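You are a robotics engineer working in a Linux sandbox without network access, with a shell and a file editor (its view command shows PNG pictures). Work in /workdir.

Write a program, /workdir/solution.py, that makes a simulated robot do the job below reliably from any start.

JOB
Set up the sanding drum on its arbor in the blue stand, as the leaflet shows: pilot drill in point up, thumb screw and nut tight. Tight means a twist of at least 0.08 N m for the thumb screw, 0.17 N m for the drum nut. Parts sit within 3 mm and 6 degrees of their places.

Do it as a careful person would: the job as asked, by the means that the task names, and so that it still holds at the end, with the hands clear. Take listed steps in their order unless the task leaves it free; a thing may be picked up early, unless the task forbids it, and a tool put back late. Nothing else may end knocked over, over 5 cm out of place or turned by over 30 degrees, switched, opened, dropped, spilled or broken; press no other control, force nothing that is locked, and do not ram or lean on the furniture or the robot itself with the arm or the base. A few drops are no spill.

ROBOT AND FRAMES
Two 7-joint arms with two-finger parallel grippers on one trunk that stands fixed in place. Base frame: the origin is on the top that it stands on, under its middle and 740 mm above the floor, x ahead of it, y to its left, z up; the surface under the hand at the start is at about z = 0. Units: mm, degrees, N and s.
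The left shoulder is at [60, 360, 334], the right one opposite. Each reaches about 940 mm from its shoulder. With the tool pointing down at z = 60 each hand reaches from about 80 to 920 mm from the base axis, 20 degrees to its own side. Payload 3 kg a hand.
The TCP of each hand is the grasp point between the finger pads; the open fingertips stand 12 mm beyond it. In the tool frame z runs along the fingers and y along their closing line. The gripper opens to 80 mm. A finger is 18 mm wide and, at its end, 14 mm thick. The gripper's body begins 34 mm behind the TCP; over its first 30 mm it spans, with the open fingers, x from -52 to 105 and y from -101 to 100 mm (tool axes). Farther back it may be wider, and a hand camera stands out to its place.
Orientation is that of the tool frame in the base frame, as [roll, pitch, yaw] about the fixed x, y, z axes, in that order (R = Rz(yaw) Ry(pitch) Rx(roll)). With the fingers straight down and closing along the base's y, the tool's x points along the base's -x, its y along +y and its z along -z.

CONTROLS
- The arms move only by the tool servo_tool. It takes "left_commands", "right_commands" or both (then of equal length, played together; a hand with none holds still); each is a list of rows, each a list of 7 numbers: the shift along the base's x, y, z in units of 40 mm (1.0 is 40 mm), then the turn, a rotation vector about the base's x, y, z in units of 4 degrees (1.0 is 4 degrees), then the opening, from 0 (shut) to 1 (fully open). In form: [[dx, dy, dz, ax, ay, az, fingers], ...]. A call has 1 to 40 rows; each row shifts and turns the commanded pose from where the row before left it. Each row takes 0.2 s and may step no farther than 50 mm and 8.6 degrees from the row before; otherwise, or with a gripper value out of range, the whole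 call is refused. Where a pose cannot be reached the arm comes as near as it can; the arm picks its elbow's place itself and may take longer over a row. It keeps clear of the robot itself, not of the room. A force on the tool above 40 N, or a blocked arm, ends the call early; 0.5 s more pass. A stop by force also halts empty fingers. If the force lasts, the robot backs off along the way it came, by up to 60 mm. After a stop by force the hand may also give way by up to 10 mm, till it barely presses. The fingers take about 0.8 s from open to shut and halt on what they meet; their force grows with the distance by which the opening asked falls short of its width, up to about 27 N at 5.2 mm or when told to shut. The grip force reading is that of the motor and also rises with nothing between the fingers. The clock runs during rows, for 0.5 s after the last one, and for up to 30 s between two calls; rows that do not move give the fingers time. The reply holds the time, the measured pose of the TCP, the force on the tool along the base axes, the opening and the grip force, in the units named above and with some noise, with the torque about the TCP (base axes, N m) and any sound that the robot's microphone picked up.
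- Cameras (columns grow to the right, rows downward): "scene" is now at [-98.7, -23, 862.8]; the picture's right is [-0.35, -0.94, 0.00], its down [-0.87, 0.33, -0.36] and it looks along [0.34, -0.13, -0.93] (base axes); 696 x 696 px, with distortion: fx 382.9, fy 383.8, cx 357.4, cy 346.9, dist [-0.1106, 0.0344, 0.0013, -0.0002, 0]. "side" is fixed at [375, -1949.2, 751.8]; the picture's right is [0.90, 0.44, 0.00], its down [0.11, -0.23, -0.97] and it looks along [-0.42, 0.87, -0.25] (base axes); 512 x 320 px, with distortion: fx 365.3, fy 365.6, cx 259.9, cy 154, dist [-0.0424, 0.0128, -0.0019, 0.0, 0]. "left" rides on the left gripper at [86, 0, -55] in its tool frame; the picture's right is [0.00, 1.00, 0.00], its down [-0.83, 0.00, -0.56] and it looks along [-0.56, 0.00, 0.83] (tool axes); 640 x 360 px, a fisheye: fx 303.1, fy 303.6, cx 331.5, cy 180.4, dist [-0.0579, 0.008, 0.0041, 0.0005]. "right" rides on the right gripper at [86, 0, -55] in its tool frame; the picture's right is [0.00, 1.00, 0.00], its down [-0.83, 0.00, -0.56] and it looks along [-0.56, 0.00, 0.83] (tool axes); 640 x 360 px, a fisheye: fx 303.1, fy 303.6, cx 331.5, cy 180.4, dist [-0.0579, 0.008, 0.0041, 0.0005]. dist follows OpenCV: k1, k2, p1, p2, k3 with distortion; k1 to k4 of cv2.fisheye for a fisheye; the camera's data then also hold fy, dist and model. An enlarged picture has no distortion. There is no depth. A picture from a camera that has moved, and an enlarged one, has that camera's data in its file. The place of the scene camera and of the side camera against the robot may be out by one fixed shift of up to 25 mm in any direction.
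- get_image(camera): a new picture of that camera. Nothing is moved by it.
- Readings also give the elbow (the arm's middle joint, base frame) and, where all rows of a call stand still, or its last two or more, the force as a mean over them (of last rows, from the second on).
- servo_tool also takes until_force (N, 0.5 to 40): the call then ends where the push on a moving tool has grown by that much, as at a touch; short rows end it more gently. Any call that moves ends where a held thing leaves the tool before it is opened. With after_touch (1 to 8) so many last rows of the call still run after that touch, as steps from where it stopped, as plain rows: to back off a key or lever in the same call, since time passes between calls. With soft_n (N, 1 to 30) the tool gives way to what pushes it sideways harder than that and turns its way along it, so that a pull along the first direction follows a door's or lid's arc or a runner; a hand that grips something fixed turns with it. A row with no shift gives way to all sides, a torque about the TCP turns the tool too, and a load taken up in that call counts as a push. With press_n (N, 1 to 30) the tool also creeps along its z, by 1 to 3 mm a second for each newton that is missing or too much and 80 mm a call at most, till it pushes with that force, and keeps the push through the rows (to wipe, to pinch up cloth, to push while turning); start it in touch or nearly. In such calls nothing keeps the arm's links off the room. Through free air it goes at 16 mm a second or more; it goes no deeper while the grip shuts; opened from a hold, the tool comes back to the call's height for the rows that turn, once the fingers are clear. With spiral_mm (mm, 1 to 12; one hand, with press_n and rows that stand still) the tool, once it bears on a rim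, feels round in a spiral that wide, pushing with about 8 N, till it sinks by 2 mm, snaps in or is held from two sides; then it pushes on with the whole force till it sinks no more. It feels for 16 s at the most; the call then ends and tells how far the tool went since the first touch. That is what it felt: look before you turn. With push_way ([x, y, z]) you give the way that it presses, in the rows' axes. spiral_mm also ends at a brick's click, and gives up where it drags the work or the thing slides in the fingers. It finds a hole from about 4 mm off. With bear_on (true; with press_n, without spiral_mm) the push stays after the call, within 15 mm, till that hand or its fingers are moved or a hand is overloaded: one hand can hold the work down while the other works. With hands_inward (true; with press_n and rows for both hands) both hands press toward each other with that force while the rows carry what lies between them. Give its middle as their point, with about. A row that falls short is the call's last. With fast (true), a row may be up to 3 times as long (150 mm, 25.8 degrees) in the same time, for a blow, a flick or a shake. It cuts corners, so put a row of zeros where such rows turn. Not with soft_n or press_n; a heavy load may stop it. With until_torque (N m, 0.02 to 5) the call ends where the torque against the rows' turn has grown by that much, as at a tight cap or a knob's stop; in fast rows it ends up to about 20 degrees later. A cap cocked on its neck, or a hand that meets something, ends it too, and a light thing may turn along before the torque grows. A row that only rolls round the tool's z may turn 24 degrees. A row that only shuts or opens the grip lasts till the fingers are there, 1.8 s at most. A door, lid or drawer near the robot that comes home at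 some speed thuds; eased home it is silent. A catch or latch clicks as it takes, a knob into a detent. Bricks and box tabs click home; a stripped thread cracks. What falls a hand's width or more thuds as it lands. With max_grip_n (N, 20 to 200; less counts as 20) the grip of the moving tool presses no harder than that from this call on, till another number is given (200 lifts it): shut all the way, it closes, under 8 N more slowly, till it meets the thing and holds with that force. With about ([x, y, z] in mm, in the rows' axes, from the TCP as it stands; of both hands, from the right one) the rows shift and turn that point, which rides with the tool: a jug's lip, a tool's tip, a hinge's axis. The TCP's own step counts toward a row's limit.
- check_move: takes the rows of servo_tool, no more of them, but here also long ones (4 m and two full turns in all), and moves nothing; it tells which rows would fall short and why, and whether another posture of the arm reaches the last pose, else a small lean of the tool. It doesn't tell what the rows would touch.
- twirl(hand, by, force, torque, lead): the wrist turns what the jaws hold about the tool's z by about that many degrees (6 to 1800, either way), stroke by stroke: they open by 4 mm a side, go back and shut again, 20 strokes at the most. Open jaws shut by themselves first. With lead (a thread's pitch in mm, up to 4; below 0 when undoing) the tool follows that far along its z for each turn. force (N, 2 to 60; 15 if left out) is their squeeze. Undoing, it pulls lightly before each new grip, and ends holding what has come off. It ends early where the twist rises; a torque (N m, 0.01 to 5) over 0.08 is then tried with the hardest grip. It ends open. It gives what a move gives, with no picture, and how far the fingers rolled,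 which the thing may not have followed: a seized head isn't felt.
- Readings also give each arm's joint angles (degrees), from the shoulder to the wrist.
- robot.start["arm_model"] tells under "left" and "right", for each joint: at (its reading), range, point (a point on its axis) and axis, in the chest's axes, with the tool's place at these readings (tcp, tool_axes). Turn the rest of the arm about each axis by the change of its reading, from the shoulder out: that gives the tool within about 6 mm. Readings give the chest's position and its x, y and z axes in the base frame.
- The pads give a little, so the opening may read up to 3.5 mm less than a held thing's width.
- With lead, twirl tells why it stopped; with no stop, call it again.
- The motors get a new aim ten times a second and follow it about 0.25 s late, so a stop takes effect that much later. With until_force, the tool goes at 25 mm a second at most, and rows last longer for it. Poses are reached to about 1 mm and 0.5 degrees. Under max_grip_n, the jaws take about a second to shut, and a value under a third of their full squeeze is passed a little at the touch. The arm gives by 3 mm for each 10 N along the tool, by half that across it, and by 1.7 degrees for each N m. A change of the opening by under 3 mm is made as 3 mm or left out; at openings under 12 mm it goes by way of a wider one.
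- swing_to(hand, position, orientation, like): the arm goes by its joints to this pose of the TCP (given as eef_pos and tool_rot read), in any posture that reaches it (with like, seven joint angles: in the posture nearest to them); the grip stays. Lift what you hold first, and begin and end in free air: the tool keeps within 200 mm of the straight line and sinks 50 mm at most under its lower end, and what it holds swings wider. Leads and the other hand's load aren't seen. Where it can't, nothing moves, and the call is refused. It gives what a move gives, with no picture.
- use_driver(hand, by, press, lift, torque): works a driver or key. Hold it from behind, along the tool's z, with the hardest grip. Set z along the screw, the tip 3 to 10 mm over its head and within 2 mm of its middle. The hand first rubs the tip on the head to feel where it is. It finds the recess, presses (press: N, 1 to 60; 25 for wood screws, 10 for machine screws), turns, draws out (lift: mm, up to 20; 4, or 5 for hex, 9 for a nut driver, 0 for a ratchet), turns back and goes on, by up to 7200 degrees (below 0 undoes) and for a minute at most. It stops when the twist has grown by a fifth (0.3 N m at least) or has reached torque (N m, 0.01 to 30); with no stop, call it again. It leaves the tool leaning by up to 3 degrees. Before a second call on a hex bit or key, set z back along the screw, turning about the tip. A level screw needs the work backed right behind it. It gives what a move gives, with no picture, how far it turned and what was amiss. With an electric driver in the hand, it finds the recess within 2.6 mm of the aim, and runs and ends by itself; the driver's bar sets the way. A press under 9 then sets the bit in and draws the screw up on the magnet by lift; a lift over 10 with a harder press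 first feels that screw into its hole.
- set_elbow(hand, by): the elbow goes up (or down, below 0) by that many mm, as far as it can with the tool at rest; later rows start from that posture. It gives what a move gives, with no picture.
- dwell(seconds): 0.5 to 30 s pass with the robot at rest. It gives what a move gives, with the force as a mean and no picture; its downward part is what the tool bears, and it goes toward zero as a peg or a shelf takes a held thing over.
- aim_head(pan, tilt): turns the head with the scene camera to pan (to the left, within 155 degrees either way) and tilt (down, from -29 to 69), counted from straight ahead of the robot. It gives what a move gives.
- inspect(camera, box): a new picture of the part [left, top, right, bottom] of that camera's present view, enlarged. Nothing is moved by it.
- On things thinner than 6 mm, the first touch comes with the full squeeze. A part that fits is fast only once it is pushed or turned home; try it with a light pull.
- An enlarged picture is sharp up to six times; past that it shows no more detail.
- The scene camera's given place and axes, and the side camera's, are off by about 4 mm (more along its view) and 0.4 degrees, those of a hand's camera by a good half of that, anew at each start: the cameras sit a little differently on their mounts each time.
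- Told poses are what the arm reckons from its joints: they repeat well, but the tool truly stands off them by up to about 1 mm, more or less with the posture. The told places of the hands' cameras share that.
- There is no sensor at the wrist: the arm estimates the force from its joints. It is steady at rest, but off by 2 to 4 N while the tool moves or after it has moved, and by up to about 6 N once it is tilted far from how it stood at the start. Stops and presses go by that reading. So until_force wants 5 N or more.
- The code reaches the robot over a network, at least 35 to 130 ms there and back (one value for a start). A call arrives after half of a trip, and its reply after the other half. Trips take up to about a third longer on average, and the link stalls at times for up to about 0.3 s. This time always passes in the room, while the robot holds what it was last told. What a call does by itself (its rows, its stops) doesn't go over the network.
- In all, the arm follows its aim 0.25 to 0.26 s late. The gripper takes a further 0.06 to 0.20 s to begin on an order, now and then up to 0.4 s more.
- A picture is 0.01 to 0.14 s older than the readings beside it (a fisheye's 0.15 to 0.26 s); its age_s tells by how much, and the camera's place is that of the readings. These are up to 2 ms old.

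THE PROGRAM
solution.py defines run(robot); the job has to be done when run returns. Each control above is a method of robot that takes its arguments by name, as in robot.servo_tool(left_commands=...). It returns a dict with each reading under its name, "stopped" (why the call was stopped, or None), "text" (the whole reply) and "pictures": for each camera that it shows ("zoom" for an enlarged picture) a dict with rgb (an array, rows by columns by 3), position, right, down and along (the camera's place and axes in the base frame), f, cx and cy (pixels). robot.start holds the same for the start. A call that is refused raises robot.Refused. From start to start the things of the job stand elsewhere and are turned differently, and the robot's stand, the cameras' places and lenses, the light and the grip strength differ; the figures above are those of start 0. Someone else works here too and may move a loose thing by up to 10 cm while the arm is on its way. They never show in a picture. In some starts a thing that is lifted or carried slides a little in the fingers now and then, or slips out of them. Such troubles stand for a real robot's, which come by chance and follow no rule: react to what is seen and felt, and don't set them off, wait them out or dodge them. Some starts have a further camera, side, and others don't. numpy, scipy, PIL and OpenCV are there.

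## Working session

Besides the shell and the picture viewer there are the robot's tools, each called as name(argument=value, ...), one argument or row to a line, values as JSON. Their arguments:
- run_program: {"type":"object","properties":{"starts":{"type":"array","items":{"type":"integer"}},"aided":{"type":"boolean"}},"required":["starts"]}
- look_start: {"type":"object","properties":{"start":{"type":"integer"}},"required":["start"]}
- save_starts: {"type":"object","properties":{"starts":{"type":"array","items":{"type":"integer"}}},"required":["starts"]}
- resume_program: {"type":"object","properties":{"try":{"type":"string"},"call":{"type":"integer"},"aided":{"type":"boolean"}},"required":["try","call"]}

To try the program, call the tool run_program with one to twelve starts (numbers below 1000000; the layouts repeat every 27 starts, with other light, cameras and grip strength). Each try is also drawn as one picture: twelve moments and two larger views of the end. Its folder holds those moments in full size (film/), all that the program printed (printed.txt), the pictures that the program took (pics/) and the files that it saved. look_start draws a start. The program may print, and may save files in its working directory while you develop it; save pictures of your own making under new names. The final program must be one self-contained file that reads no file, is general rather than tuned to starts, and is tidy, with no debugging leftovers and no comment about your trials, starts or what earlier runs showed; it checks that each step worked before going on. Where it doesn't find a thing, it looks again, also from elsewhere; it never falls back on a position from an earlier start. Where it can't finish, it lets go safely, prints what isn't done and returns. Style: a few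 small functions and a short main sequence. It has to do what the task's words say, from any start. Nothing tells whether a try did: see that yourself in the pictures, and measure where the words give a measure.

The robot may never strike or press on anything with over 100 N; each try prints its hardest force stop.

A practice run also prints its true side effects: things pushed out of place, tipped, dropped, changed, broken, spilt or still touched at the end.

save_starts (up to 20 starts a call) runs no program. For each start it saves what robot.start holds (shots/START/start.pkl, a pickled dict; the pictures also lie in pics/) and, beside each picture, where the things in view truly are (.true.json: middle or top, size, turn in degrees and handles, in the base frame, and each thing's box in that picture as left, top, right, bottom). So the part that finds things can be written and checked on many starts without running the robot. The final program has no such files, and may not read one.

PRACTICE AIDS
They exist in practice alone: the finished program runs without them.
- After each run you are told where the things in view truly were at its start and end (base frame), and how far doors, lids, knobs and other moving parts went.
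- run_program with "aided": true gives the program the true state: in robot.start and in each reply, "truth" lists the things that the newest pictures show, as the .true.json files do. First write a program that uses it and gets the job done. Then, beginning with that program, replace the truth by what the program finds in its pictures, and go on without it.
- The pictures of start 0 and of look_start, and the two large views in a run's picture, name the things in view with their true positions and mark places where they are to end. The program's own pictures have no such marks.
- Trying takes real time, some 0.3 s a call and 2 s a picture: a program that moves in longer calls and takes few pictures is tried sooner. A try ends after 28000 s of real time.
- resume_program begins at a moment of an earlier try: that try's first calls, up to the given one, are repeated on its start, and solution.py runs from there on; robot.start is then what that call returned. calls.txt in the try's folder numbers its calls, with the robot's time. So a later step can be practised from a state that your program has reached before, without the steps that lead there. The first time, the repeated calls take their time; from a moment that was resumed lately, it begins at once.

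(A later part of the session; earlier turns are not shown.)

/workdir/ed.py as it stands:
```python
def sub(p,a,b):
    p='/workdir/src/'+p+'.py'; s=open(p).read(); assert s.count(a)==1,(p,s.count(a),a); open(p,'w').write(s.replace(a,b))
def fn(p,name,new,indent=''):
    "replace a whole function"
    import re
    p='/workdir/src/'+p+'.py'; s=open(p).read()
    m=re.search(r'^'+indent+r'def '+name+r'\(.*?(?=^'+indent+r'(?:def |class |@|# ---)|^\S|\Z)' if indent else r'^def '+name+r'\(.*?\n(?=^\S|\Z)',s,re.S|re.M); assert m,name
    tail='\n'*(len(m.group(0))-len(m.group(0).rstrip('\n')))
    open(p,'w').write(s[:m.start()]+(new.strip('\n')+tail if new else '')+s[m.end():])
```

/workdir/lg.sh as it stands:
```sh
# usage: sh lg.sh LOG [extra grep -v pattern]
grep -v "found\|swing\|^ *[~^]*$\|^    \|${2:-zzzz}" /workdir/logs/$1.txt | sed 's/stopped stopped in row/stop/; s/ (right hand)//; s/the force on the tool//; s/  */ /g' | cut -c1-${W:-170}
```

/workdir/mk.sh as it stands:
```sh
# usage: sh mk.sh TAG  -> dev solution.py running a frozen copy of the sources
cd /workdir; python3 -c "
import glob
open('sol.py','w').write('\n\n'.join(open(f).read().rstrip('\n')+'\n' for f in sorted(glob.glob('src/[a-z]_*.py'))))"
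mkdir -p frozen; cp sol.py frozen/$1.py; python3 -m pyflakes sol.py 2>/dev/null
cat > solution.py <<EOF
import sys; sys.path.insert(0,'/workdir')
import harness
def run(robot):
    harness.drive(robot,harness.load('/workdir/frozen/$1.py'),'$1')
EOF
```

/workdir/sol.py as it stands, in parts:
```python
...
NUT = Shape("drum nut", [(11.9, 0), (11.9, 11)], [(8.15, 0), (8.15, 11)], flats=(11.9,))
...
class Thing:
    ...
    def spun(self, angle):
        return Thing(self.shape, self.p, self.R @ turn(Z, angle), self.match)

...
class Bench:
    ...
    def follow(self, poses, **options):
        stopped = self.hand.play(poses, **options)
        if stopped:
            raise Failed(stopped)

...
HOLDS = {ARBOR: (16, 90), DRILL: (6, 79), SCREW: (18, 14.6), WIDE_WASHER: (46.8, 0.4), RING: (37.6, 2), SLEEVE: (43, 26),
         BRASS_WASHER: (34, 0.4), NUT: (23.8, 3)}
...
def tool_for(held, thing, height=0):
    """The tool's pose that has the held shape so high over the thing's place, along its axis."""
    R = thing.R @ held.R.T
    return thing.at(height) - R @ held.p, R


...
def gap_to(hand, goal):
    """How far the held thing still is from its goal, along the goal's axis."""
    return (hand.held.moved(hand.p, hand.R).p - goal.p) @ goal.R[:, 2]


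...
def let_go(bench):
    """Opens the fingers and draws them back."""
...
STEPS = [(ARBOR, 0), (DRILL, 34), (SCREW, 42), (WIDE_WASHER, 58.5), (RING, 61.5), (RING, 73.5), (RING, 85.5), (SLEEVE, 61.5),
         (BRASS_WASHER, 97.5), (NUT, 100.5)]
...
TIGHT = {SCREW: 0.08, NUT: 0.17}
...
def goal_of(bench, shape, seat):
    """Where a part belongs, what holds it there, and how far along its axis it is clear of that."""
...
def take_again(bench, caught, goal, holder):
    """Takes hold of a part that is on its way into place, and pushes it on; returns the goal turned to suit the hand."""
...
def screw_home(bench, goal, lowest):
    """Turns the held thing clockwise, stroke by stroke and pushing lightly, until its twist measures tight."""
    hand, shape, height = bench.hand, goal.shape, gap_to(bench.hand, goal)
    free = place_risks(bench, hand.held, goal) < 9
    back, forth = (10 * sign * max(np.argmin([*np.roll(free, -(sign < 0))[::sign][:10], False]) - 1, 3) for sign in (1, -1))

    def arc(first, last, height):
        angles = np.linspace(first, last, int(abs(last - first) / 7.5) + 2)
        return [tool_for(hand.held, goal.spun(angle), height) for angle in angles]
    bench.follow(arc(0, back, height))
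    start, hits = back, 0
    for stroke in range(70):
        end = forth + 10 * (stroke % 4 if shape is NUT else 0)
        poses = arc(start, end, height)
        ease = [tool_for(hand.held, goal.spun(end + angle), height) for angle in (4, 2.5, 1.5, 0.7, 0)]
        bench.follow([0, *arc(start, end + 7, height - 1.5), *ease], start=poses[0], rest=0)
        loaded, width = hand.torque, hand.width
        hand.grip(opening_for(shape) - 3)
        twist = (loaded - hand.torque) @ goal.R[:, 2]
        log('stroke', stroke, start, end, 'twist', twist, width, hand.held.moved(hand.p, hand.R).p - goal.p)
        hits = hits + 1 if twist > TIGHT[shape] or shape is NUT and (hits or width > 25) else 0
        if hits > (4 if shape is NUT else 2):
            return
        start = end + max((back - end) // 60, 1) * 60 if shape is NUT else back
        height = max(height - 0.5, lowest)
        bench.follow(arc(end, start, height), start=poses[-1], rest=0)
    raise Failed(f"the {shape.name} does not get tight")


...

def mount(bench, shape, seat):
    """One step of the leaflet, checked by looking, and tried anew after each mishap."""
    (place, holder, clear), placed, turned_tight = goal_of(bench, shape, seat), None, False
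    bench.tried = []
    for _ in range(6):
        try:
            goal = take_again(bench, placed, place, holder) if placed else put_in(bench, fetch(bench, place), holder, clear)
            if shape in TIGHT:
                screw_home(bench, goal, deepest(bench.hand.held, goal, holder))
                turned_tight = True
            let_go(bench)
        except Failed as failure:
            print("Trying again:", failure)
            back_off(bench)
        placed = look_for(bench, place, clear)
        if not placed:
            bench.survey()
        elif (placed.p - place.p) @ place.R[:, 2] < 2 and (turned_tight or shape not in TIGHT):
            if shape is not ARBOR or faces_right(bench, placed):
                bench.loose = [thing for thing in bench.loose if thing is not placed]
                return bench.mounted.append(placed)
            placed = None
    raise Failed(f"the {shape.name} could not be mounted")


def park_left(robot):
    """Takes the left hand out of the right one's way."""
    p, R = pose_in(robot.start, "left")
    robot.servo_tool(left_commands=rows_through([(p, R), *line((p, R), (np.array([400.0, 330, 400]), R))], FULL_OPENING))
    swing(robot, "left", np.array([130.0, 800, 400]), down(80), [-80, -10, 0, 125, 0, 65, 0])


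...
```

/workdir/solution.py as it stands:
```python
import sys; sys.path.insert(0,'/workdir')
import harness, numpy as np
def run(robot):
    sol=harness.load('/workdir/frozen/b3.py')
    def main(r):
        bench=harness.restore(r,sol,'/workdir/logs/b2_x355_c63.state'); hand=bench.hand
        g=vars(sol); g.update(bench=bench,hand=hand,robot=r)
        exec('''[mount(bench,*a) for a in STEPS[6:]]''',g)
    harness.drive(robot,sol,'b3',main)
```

```bash
cd /workdir && L=$(ls -t logs/b3_*.txt | head -1); L=$(basename $L .txt); echo $L; W=120 sh lg.sh $L "examined\|last look\|short\|place risks\|plan\|stroke\|in hand\|holder"; grep stroke logs/$L.txt | awk '{printf "%s:%s>%s:%s/%s ", $5,$6,$7,$9,$10}'
```

```text
b3_x354
558s c1 v-1 STEP mount rubber ring 85.50
584s c13 v2 gripped 34.00 [-4.02 0. 15.35]
600s c25 v5 slid 1.12 F [ 0.1 -0.2 1. ] M [-0.03 -0.13 0.16]
610s c31 v7 confirm <ring [ 355.1 -134.3 140.1] t0.2 m0.30 err[ 0.1 0.7 -0.9] T(t0 y6)> [0.18 0.28 0.08]
610s c31 v7 STEP mount sanding sleeve 61.50
631s c43 v10 gripped 41.90 [-18.88 0. 36.46]
650s c55 v13 slid -0.55 F [-2.1 1.1 3.2] M [ 0.22 -0.23 0.06]
658s c61 v15 confirm <sleeve [ 354.8 -134.7 115.9] t0.0 m0.64 err[-0.2 0.2 -1.1] T(t0 y-97)> [-0.09 -0.13 -0.1 ]
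658s c61 v15 STEP mount brass washer 97.50
682s c74 v18 stop 7: changed by as much as [ 447.5 -194.7 14.8] F [0.6 0. 1.1] M [ 0.04 -0.14 0.25]
684s c76 v18 gripped 32.40 [-7.44 0. 14.12]
701s c88 v21 stop 16: changed by as much as [ 353.2 -133.3 168.5] F [0. 0.3 1. ] M [-0.1 -0.21 0.11]
701s c88 v21 slid 0.98 F [0. 0.3 1. ] M [-0.1 -0.21 0.11]
710s c94 v23 confirm <washer [ 355.7 -134.8 152.3] t0.0 m0.60 err[-0.3 0.2 -1.2] T(t0 y148)> [ 0.83 -0.22 0.33]
710s c94 v23 STEP mount drum nut 100.50
729s c106 v26 gripped 23.50 [ 0.46 0. 15. ]
745s c118 v29 stop 13: changed by as much as [ 356. -134.2 176.8] F [-0.7 0.8 2.5] M [-0.2 -0.18 0.04]
745s c118 v29 slid 6.19 F [-0.7 0.8 2.5] M [-0.2 -0.18 0.04]
882s c150 v29 stop 1: passed its limit at 40 [ 356.4 -134.3 171.3] F [-0.6 1.1 0.9] M [-0.14 0. 0.05]
882s c150 v29 PRINT Trying again: stopped in row 1: passed its limit at 40 N (the readings are from after the stop); the
893s c156 v31 confirm <nut [ 355.5 -134.8 155.5] t0.2 m0.52 err[ 0.4 0.2 -1. ] T(t0 y40)> [ 0.56 -0.17 0.44]
905s c164 v32 gripped 23.50 [-0.09 0. 15.05]
907s c166 v33 slid 0.43 F [-0.1 -0.6 3.1] M [-0.11 -0.1 0.17]
980s c187 v35 confirm <nut [ 355.5 -134.5 154.6] t0.5 m0.48 err[ 0.5 0.5 -0.9] T(t0 y-141)> [ 0.61 0.13 -0.4 ]
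980s c187 v35 END real 827 cpu 16
0:90>-90:-0.02/23.50 1:90>-80:0.09/23.50 2:40>-70:0.02/23.50 3:50>-60:0.12/23.50 4:60>-90:-0.03/23.50 5:90>-80:0.03/23.50 6:40>-70:0.21/23.50 7:50>-60:0.16/23.50 8:60>-90:-0.01/23.50 9:90>-80:-0.01/23.50 0:90>-90:0.14/25.90 1:90>-80:0.42/25.90 2:40>-70:0.43/24.00 3:50>-60:-0.08/23.50 4:60>-90:0.31/27.00 
```

```bash
cd /workdir && cat > /tmp/e.py <<'EOF'
import sys; sys.path.insert(0,'/workdir')
from ed import *
sub('f_steps','''        hits = hits + 1 if twist > TIGHT[shape] or shape is NUT and (hits or width > 25) else 0
        if hits > (4 if shape is NUT else 2):
            return
''','''        hits = hits + 1 if twist > TIGHT[shape] else 0
        if hits > 2 or hits and shape is NUT and width > HOLDS[NUT][0] + 0.3:
            return
''')
sub('f_steps','start=poses[0], rest=0)\n        loaded','start=poses[0], rest=0, max_grip_n=40)\n        loaded')
sub('f_steps','''def park_left(''','''def centre_arbor(bench):
    """Tightening the nut leaves the arbor at one end of its play in the socket; this turns it back to the middle."""
    place, holder, _ = goal_of(bench, *STEPS[-1])
    goal = take_again(bench, bench.mounted[-1], place, holder)
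    bench.follow([tool_for(bench.hand.held, goal.spun(angle), gap_to(bench.hand, goal)) for angle in (1, 2, 3, 4)])
    let_go(bench)


def park_left(''')
sub('f_steps','''            mount(bench, shape, seat)
''','''            mount(bench, shape, seat)
        centre_arbor(bench)
''')
EOF
python3 /tmp/e.py; sh mk.sh c1; cat > summ.py <<'EOF'
"python3 summ.py TAG: one short block per log"
import sys,glob,re
for f in sorted(glob.glob(f'/workdir/logs/{sys.argv[1]}_*.txt'),key=lambda f:(len(f),f)):
    L=open(f).read().split('\n'); out=[]; step='-'
    for i,l in enumerate(L):
        w=l.split()
        if len(w)<4: continue
        if w[3]=='STEP': step=''.join(x[:3] for x in w[5:] if not x[0].isdigit()) or 'clr'
        if w[3]=='PRINT' and 'set up' not in l: out.append(f"{w[0]} {w[1]} {w[2]} [{step}] "+re.sub(r'stopped in |\(right hand\)|the force on the tool|Trying again: |\(the readings.*|\(hand on.*','',' '.join(w[4:]))[:90])
        if w[3]=='put': out.append(f"{w[0]} [{step}] put down {w[5][1:]}")
        if l.startswith('Traceback'): out.append('CRASH '+' | '.join(x.strip() for x in L[i:] if x.startswith('  File') or x[:1].isalpha())[-260:])
    n=sum(' stroke ' in l for l in L)
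    print(f.split('/')[-1][:-4],'DONE' if any('set up' in l for l in L) else 'NOT DONE',[l for l in L if l][-1][:60] if 'END' not in L[-2] else L[-2].split()[0],f"strokes {n} spirals {sum('twisted None' in l for l in L)} refused {sum('REFUSED' in l for l in L)}")
    for o in out[:int(sys.argv[2]) if len(sys.argv)>2 else 8]: print('    ',o)
EOF
python3 -c "import sol"
```

```text
(no output)
```

run_program(
  starts=[0,1,3,4,8,11],
  aided=true,
)

```text
start 0: the program ran to its end; ended at 1362 s after 706 calls; force stops 2, the hardest at 40 N; side effects: none; picture: runs/036_start0/film.png
truly, at the start (base frame, mm): sanding arbor middle [303.0, -89.0, 55.0], turned -177.0 degrees; pilot drill middle [305.0, 60.0, 59.0], turned 90.0 degrees; wide washer middle [394.0, 79.0, 2.0], turned 88.0 degrees; rubber ring middle [296.0, -218.0, 6.0], turned 103.0 degrees; rubber ring middle [267.0, -367.0, 6.0], turned -67.0 degrees; rubber ring middle [440.0, -320.0, 6.0], turned -71.0 degrees; sanding sleeve middle [197.0, -221.0, 18.0], turned -137.0 degrees; brass washer middle [159.0, 123.0, 2.0], turned -140.0 degrees; thumb screw middle [305.0, 10.0, 34.0], turned 90.0 degrees; drum nut middle [411.0, -397.0, 6.0], turned 86.0 degrees; leaflet middle [595.0, -138.0, 133.0], turned -94.0 degrees; spur plate middle [442.0, 290.0, 14.0], turned -90.0 degrees
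truly, at the end (base frame, mm): sanding arbor middle [468.0, -59.0, 18.0], turned -56.0 degrees; pilot drill middle [373.0, 47.0, 3.0], turned -128.0 degrees; wide washer middle [487.0, -48.0, 23.0], turned 117.0 degrees; rubber ring middle [458.0, -240.0, 6.0], turned -4.0 degrees; rubber ring middle [468.0, -204.0, 6.0], turned -95.0 degrees; rubber ring middle [450.0, -117.0, 6.0], turned 79.0 degrees; sanding sleeve middle [197.0, -221.0, 18.0], turned -137.0 degrees; brass washer middle [159.0, 123.0, 2.0], turned -140.0 degrees; thumb screw middle [465.0, -79.0, 12.0], turned 106.0 degrees; drum nut middle [411.0, -397.0, 6.0], turned 86.0 degrees; pin link middle [265.0, 760.0, 29.0], turned -90.0 degrees; leaflet middle [605.0, -138.0, 133.0], turned -93.0 degrees
Trying again: the pilot drill is not where it was seen
Trying again: the pilot drill is not where it was seen
Trying again: the pilot drill does not go into its place
Trying again: the pilot drill is not where it was seen
Trying again: the pilot drill is not where it was seen
Trying again: the arm finds no way to its aim
Trying again: stopped in row 9 (right hand): the force on the tool passed its limit at 40 N (the readings are from after the stop); the commanded pose is now the measured one
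Trying again: stopped in row 8 (right hand): the force on the tool passed its limit at 40 N (the readings are from after the stop); the commanded pose is now the measured one
Trying again: the rubber ring cannot be gripped
Stopped: the rubber ring could not be mounted. Not done: rubber ring, rubber ring, rubber ring, sanding sleeve, brass washer, drum nut
/workdir/logs/c1_0

start 1: the program ran to its end; ended at 984 s after 574 calls; force stops 1, the hardest at 40 N; side effects: none; picture: runs/036_start1/film.png
truly, at the start (base frame, mm): sanding arbor middle [444.0, 91.0, 55.0], turned 80.0 degrees; pilot drill middle [255.0, 110.0, 59.0], turned 90.0 degrees; wide washer middle [380.0, 202.0, 9.0], turned 95.0 degrees; rubber ring middle [181.0, -17.0, 6.0], turned 174.0 degrees; rubber ring middle [186.0, -200.0, 6.0], turned -121.0 degrees; rubber ring middle [435.0, -35.0, 6.0], turned 171.0 degrees; sanding sleeve middle [423.0, -224.0, 18.0], turned 160.0 degrees; brass washer middle [322.0, 44.0, 2.0], turned 156.0 degrees; thumb screw middle [255.0, 60.0, 34.0], turned 90.0 degrees; drum nut middle [396.0, -111.0, 6.0], turned 156.0 degrees; leaflet middle [586.0, -78.0, 133.0], turned -91.0 degrees; spur plate middle [392.0, 340.0, 14.0], turned -90.0 degrees; inner plate middle [305.0, 340.0, 14.0], turned -90.0 degrees
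truly, at the end (base frame, mm): sanding arbor middle [305.0, -85.0, 110.0], turned -90.0 degrees; pilot drill middle [305.0, -85.0, 144.0], turned 90.0 degrees; wide washer middle [380.0, 202.0, 9.0], turned 95.0 degrees; rubber ring middle [181.0, -17.0, 6.0], turned 174.0 degrees; rubber ring middle [186.0, -200.0, 6.0], turned -121.0 degrees; rubber ring middle [435.0, -35.0, 6.0], turned 171.0 degrees; sanding sleeve middle [423.0, -224.0, 18.0], turned 160.0 degrees; brass washer middle [322.0, 44.0, 2.0], turned 156.0 degrees; thumb screw middle [255.0, 60.0, 34.0], turned 161.0 degrees; drum nut middle [360.0, -161.0, 6.0], turned 167.0 degrees; pin link middle [215.0, 810.0, 29.0], turned -90.0 degrees; chain roller middle [200.0, 671.0, 13.0], turned 90.0 degrees; bush link middle [305.0, 810.0, 17.0], turned -90.0 degrees; chain roller middle [200.0, 607.0, 13.0], turned 90.0 degrees
Trying again: the drum nut has moved
Trying again: stopped in row 3 (right hand): the force on the tool passed its limit at 40 N (the readings are from after the stop); the commanded pose is now the measured one
Trying again: the arm finds no way to its aim
Trying again: the arm finds no way to its aim
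Trying again: the arm finds no way to its aim
Trying again: the arm finds no way to its aim
Trying again: the arm finds no way to its aim
Trying again: the arm finds no way to its aim
Stopped: the thumb screw could not be mounted. Not done: thumb screw, wide washer, rubber ring, rubber ring, rubber ring, sanding sleeve, brass washer, drum nut
/workdir/logs/c1_1

start 3: the program ran to its end; ended at 1216 s after 601 calls; force stops 0; side effects: none; picture: runs/036_start3/film.png
truly, at the start (base frame, mm): sanding arbor middle [303.0, -436.0, 55.0], turned 99.0 degrees; pilot drill middle [305.0, -140.0, 59.0], turned 90.0 degrees; wide washer middle [545.0, -146.0, 2.0], turned 60.0 degrees; rubber ring middle [422.0, -465.0, 6.0], turned -88.0 degrees; rubber ring middle [214.0, -298.0, 6.0], turned -104.0 degrees; rubber ring middle [95.0, -528.0, 6.0], turned -144.0 degrees; sanding sleeve middle [455.0, -605.0, 18.0], turned -102.0 degrees; brass washer middle [398.0, -41.0, 2.0], turned 73.0 degrees; thumb screw middle [305.0, -190.0, 34.0], turned 90.0 degrees; drum nut middle [295.0, -546.0, 6.0], turned 2.0 degrees; leaflet middle [624.0, -456.0, 133.0], turned -95.0 degrees; spur plate middle [442.0, 90.0, 14.0], turned -90.0 degrees; inner plate middle [355.0, 90.0, 14.0], turned -90.0 degrees; lock collar middle [465.0, 217.0, 6.0], turned 90.0 degrees; inner plate middle [280.0, 90.0, 14.0], turned -90.0 degrees
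truly, at the end (base frame, mm): sanding arbor middle [355.0, -335.0, 110.0], turned -92.0 degrees; pilot drill middle [355.0, -335.0, 144.0], turned 68.0 degrees; wide washer middle [355.0, -334.0, 115.0], turned -110.0 degrees; rubber ring middle [355.0, -335.0, 123.0], turned 142.0 degrees; rubber ring middle [355.0, -335.0, 147.0], turned -122.0 degrees; rubber ring middle [355.0, -335.0, 135.0], turned -127.0 degrees; sanding sleeve middle [355.0, -335.0, 135.0], turned -58.0 degrees; brass washer middle [364.0, -91.0, 2.0], turned 78.0 degrees; thumb screw middle [355.0, -350.0, 97.0], turned 178.0 degrees; drum nut middle [355.0, -335.0, 158.0], turned 16.0 degrees; leaflet middle [624.0, -456.0, 133.0], turned -95.0 degrees
Trying again: the pilot drill is not where it was seen
Trying again: the pilot drill has moved
Trying again: the brass washer has moved
Trying again: no drum nut was found
The sanding drum is set up.
/workdir/logs/c1_3

start 4: the program ran to its end; ended at 788 s after 469 calls; force stops 0; side effects: none; picture: runs/036_start4/film.png
truly, at the start (base frame, mm): sanding arbor middle [158.0, 140.0, 55.0], turned 63.0 degrees; pilot drill middle [255.0, 110.0, 59.0], turned 90.0 degrees; wide washer middle [324.0, 99.0, 2.0], turned 89.0 degrees; rubber ring middle [370.0, -307.0, 6.0], turned 147.0 degrees; rubber ring middle [115.0, -177.0, 6.0], turned 72.0 degrees; rubber ring middle [226.0, -194.0, 6.0], turned -153.0 degrees; sanding sleeve middle [376.0, -212.0, 18.0], turned -102.0 degrees; brass washer middle [301.0, -41.0, 13.0], turned -76.0 degrees; thumb screw middle [255.0, 60.0, 34.0], turned 90.0 degrees; drum nut middle [385.0, -79.0, 6.0], turned 100.0 degrees; leaflet middle [531.0, -102.0, 133.0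], turned -89.0 degrees
truly, at the end (base frame, mm): sanding arbor middle [305.0, -85.0, 110.0], turned -89.0 degrees; wide washer middle [324.0, 99.0, 2.0], turned 89.0 degrees; rubber ring middle [370.0, -307.0, 6.0], turned 147.0 degrees; rubber ring middle [115.0, -177.0, 6.0], turned 72.0 degrees; rubber ring middle [226.0, -194.0, 6.0], turned -153.0 degrees; sanding sleeve middle [376.0, -212.0, 18.0], turned -102.0 degrees; brass washer middle [301.0, -41.0, 13.0], turned -76.0 degrees; thumb screw middle [256.0, 61.0, 34.0], turned 91.0 degrees; drum nut middle [385.0, -79.0, 6.0], turned 100.0 degrees; pin link middle [215.0, 810.0, 29.0], turned -90.0 degrees; leaflet middle [531.0, -102.0, 133.0], turned -89.0 degrees; bush link middle [305.0, 810.0, 17.0], turned -90.0 degrees
Trying again: the arm finds no way to its aim
Trying again: the arm finds no way to its aim
Trying again: the arm finds no way to its aim
Trying again: the arm finds no way to its aim
Trying again: the arm finds no way to its aim
Trying again: the arm finds no way to its aim
Stopped: the thumb screw could not be mounted. Not done: thumb screw, wide washer, rubber ring, rubber ring, rubber ring, sanding sleeve, brass washer, drum nut
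/workdir/logs/c1_4

start 8: the program ran to its end; ended at 1278 s after 723 calls; force stops 3, the hardest at 40 N; side effects: none; picture: runs/036_start8/film.png
truly, at the start (base frame, mm): sanding arbor middle [624.0, 168.0, 55.0], turned 149.0 degrees; pilot drill middle [305.0, 110.0, 59.0], turned 90.0 degrees; wide washer middle [499.0, 157.0, 2.0], turned 71.0 degrees; rubber ring middle [419.0, -241.0, 6.0], turned -155.0 degrees; rubber ring middle [183.0, -83.0, 6.0], turned -107.0 degrees; rubber ring middle [333.0, -197.0, 6.0], turned -164.0 degrees; sanding sleeve middle [404.0, -354.0, 18.0], turned 84.0 degrees; brass washer middle [408.0, -261.0, 10.0], turned -75.0 degrees; thumb screw middle [305.0, 60.0, 34.0], turned 90.0 degrees; drum nut middle [464.0, -88.0, 6.0], turned 15.0 degrees; leaflet middle [640.0, -106.0, 133.0], turned -92.0 degrees; spur plate middle [442.0, 340.0, 14.0], turned -90.0 degrees; inner plate middle [355.0, 340.0, 14.0], turned -90.0 degrees; inner plate middle [280.0, 340.0, 14.0], turned -90.0 degrees; lock collar middle [465.0, 467.0, 6.0], turned 90.0 degrees
truly, at the end (base frame, mm): sanding arbor middle [173.0, 102.0, 55.0], turned -120.0 degrees; pilot drill middle [172.0, 101.0, 89.0], turned 123.0 degrees; wide washer middle [172.0, 101.0, 61.0], turned 18.0 degrees; rubber ring middle [172.0, 102.0, 92.0], turned -166.0 degrees; rubber ring middle [172.0, 101.0, 68.0], turned -136.0 degrees; rubber ring middle [172.0, 101.0, 80.0], turned 30.0 degrees; sanding sleeve middle [172.0, 101.0, 80.0], turned 51.0 degrees; brass washer middle [172.0, 102.0, 100.0], turned -143.0 degrees; thumb screw middle [165.0, 88.0, 42.0], turned 150.0 degrees; drum nut middle [172.0, 102.0, 108.0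], turned -60.0 degrees; pin link middle [265.0, 810.0, 29.0], turned -90.0 degrees; chain roller middle [250.0, 671.0, 13.0], turned 90.0 degrees; chain roller middle [250.0, 607.0, 13.0], turned 90.0 degrees
Trying again: the pilot drill is not where it was seen
Trying again: something is in the fingers' way at the rubber ring
Trying again: stopped in row 1 (right hand): the force on the tool passed its limit at 40 N (the readings are from after the stop); the commanded pose is now the measured one
Trying again: no drum nut was found
Trying again: the drum nut is not where it was seen
Trying again: the arm does not reach its aim
Trying again: no drum nut was found
Trying again: no drum nut was found
Stopped: the drum nut could not be mounted. Not done: drum nut
/workdir/logs/c1_8

start 11: the program ran to its end; ended at 505 s after 263 calls; force stops 0; side effects: none; picture: runs/036_start11/film.png
truly, at the start (base frame, mm): sanding arbor middle [169.0, -107.0, 55.0], turned 148.0 degrees; pilot drill middle [255.0, -190.0, 59.0], turned 90.0 degrees; wide washer middle [334.0, -173.0, 2.0], turned 113.0 degrees; rubber ring middle [344.0, -551.0, 6.0], turned 159.0 degrees; rubber ring middle [397.0, -460.0, 6.0], turned -18.0 degrees; rubber ring middle [227.0, -535.0, 6.0], turned -143.0 degrees; sanding sleeve middle [174.0, -627.0, 18.0], turned 73.0 degrees; brass washer middle [408.0, -466.0, 14.0], turned 40.0 degrees; thumb screw middle [255.0, -240.0, 34.0], turned 90.0 degrees; drum nut middle [305.0, -489.0, 6.0], turned -69.0 degrees; leaflet middle [582.0, -421.0, 133.0], turned -88.0 degrees; spur plate middle [392.0, 40.0, 14.0], turned -90.0 degrees; inner plate middle [305.0, 40.0, 14.0], turned -90.0 degrees; lock collar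 middle [415.0, 167.0, 6.0], turned 90.0 degrees; leaflet middle [589.0, 275.0, 133.0], turned -90.0 degrees; lock collar middle [415.0, 225.0, 6.0], turned 90.0 degrees
truly, at the end (base frame, mm): sanding arbor middle [162.0, -22.0, 17.0], turned -30.0 degrees; pilot drill middle [255.0, -190.0, 59.0], turned 90.0 degrees; wide washer middle [334.0, -173.0, 2.0], turned 113.0 degrees; rubber ring middle [344.0, -551.0, 6.0], turned 159.0 degrees; rubber ring middle [396.0, -463.0, 6.0], turned -18.0 degrees; rubber ring middle [227.0, -535.0, 6.0], turned -143.0 degrees; sanding sleeve middle [174.0, -627.0, 18.0], turned 73.0 degrees; brass washer middle [517.0, -79.0, 2.0], turned 40.0 degrees; thumb screw middle [255.0, -240.0, 34.0], turned 90.0 degrees; drum nut middle [305.0, -489.0, 6.0], turned -69.0 degrees; leaflet middle [582.0, -421.0, 133.0], turned -88.0 degrees
Trying again: stopped in row 4 (right hand): the held thing left the tool; the commanded pose is now the measured one
Trying again: the sanding arbor has moved
Trying again: no sanding arbor was found
Trying again: no sanding arbor was found
Trying again: no sanding arbor was found
Trying again: no sanding arbor was found
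Stopped: the sanding arbor could not be mounted. Not done: sanding arbor, pilot drill, thumb screw, wide washer, rubber ring, rubber ring, rubber ring, sanding sleeve, brass washer, drum nut
/workdir/logs/c1_11
```

```bash
cd /workdir; python3 summ.py c1
```

```text
c1_0 NOT DONE 1362s strokes 21 spirals 7 refused 10
     144s c81 v30 [pildri] the pilot drill is not where it was seen
     196s c109 v46 [pildri] the pilot drill is not where it was seen
     366s c176 v66 [pildri] the pilot drill does not go into its place
     404s [pildri] put down drill
     450s c214 v82 [pildri] the pilot drill is not where it was seen
     502s c242 v98 [pildri] the pilot drill is not where it was seen
     767s c369 v112 [widwas] the arm finds no way to its aim
     1172s c608 v198 [rubrin] row 9 :  passed its limit at 40 N 
c1_1 NOT DONE 984s strokes 0 spirals 1 refused 31
     84s c45 v20 [clr] the drum nut has moved
     279s c149 v53 [pildri] row 3 :  passed its limit at 40 N 
     400s c227 v77 [thuscr] the arm finds no way to its aim
     428s [thuscr] put down screw
     504s c289 v96 [thuscr] the arm finds no way to its aim
     528s [thuscr] put down screw
     606s c350 v115 [thuscr] the arm finds no way to its aim
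     632s [thuscr] put down screw
c1_3 DONE 1216s strokes 37 spirals 2 refused 0
     155s c83 v30 [pildri] the pilot drill is not where it was seen
     214s c115 v47 [pildri] the pilot drill has moved
     880s c468 v138 [brawas] the brass washer has moved
     1178s c581 v160 [drunut] no drum nut was found
c1_4 NOT DONE 788s strokes 0 spirals 1 refused 30
     213s c130 v38 [thuscr] the arm finds no way to its aim
     235s [thuscr] put down screw
     311s c191 v57 [thuscr] the arm finds no way to its aim
     333s [thuscr] put down screw
     406s c249 v76 [thuscr] the arm finds no way to its aim
     424s [thuscr] put down screw
     500s c307 v95 [thuscr] the arm finds no way to its aim
     522s [thuscr] put down screw
c1_8 NOT DONE 1278s strokes 26 spirals 3 refused 0
     114s [clr] put down nut
     155s [clr] put down ring
     222s c126 v39 [pildri] the pilot drill is not where it was seen
     641s c337 v86 [rubrin] something is in the fingers' way at the rubber ring
     780s [rubrin] put down washer
     1068s c565 v143 [drunut] row 1 :  passed its limit at 40 N 
     1104s c593 v157 [drunut] no drum nut was found
     1144s c621 v173 [drunut] the drum nut is not where it was seen
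c1_11 NOT DONE 505s strokes 0 spirals 0 refused 0
     128s c67 v26 [sanarb] row 4 : the held thing left the tool; the commanded pose is now the measured one
     222s c113 v48 [sanarb] the sanding arbor has moved
     310s [sanarb] put down washer
     310s c164 v67 [sanarb] no sanding arbor was found
     336s c188 v81 [sanarb] no sanding arbor was found
     383s c212 v95 [sanarb] no sanding arbor was found
     428s c236 v109 [sanarb] no sanding arbor was found
     501s c262 v123 [sanarb] Stopped: the sanding arbor could not be mounted. Not done: sanding arbor, pilot drill, thu
```

```bash
cd /workdir && ls && wc -l src/*.py && cat mk.sh res.sh lg.sh
```

```text
__pycache__
data
dev.py
devlog.py
diag.py
ed.py
frozen
harness.py
kin.py
last.sh
lg.sh
logs
mk.sh
mont.py
o1.txt
o2.txt
off.py
pics
plan.py
res.sh
runs
scan.py
shots
show.py
sol.py
solution.py
src
src_old1
start0
summ.py
t1.py
t2.py
tune.py
v
vw.py
  209 src/a_base.py
  172 src/b_shapes.py
  113 src/c_survey.py
  202 src/d_bench.py
  223 src/e_handling.py
  285 src/f_steps.py
 1204 total
# usage: sh mk.sh TAG  -> dev solution.py running a frozen copy of the sources
cd /workdir; python3 -c "
import glob
open('sol.py','w').write('\n\n'.join(open(f).read().rstrip('\n')+'\n' for f in sorted(glob.glob('src/[a-z]_*.py'))))"
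mkdir -p frozen; cp sol.py frozen/$1.py; python3 -m pyflakes sol.py 2>/dev/null
cat > solution.py <<EOF
import sys; sys.path.insert(0,'/workdir')
import harness
def run(robot):
    harness.drive(robot,harness.load('/workdir/frozen/$1.py'),'$1')
EOF
# usage: sh res.sh TAG STATE 'python statements using sol, bench'
sh /workdir/mk.sh $1
cat > /workdir/solution.py <<EOF
import sys; sys.path.insert(0,'/workdir')
import harness, numpy as np
def run(robot):
    sol=harness.load('/workdir/frozen/$1.py')
    def main(r):
        bench=harness.restore(r,sol,'/workdir/logs/$2.state'); hand=bench.hand
        g=vars(sol); g.update(bench=bench,hand=hand,robot=r)
        exec('''$3''',g)
    harness.drive(robot,sol,'$1',main)
EOF
# usage: sh lg.sh LOG [extra grep -v pattern]
grep -v "found\|swing\|^ *[~^]*$\|^    \|${2:-zzzz}" /workdir/logs/$1.txt | sed 's/stopped stopped in row/stop/; s/ (right hand)//; s/the force on the tool//; s/  */ /g' | cut -c1-${W:-170}
```

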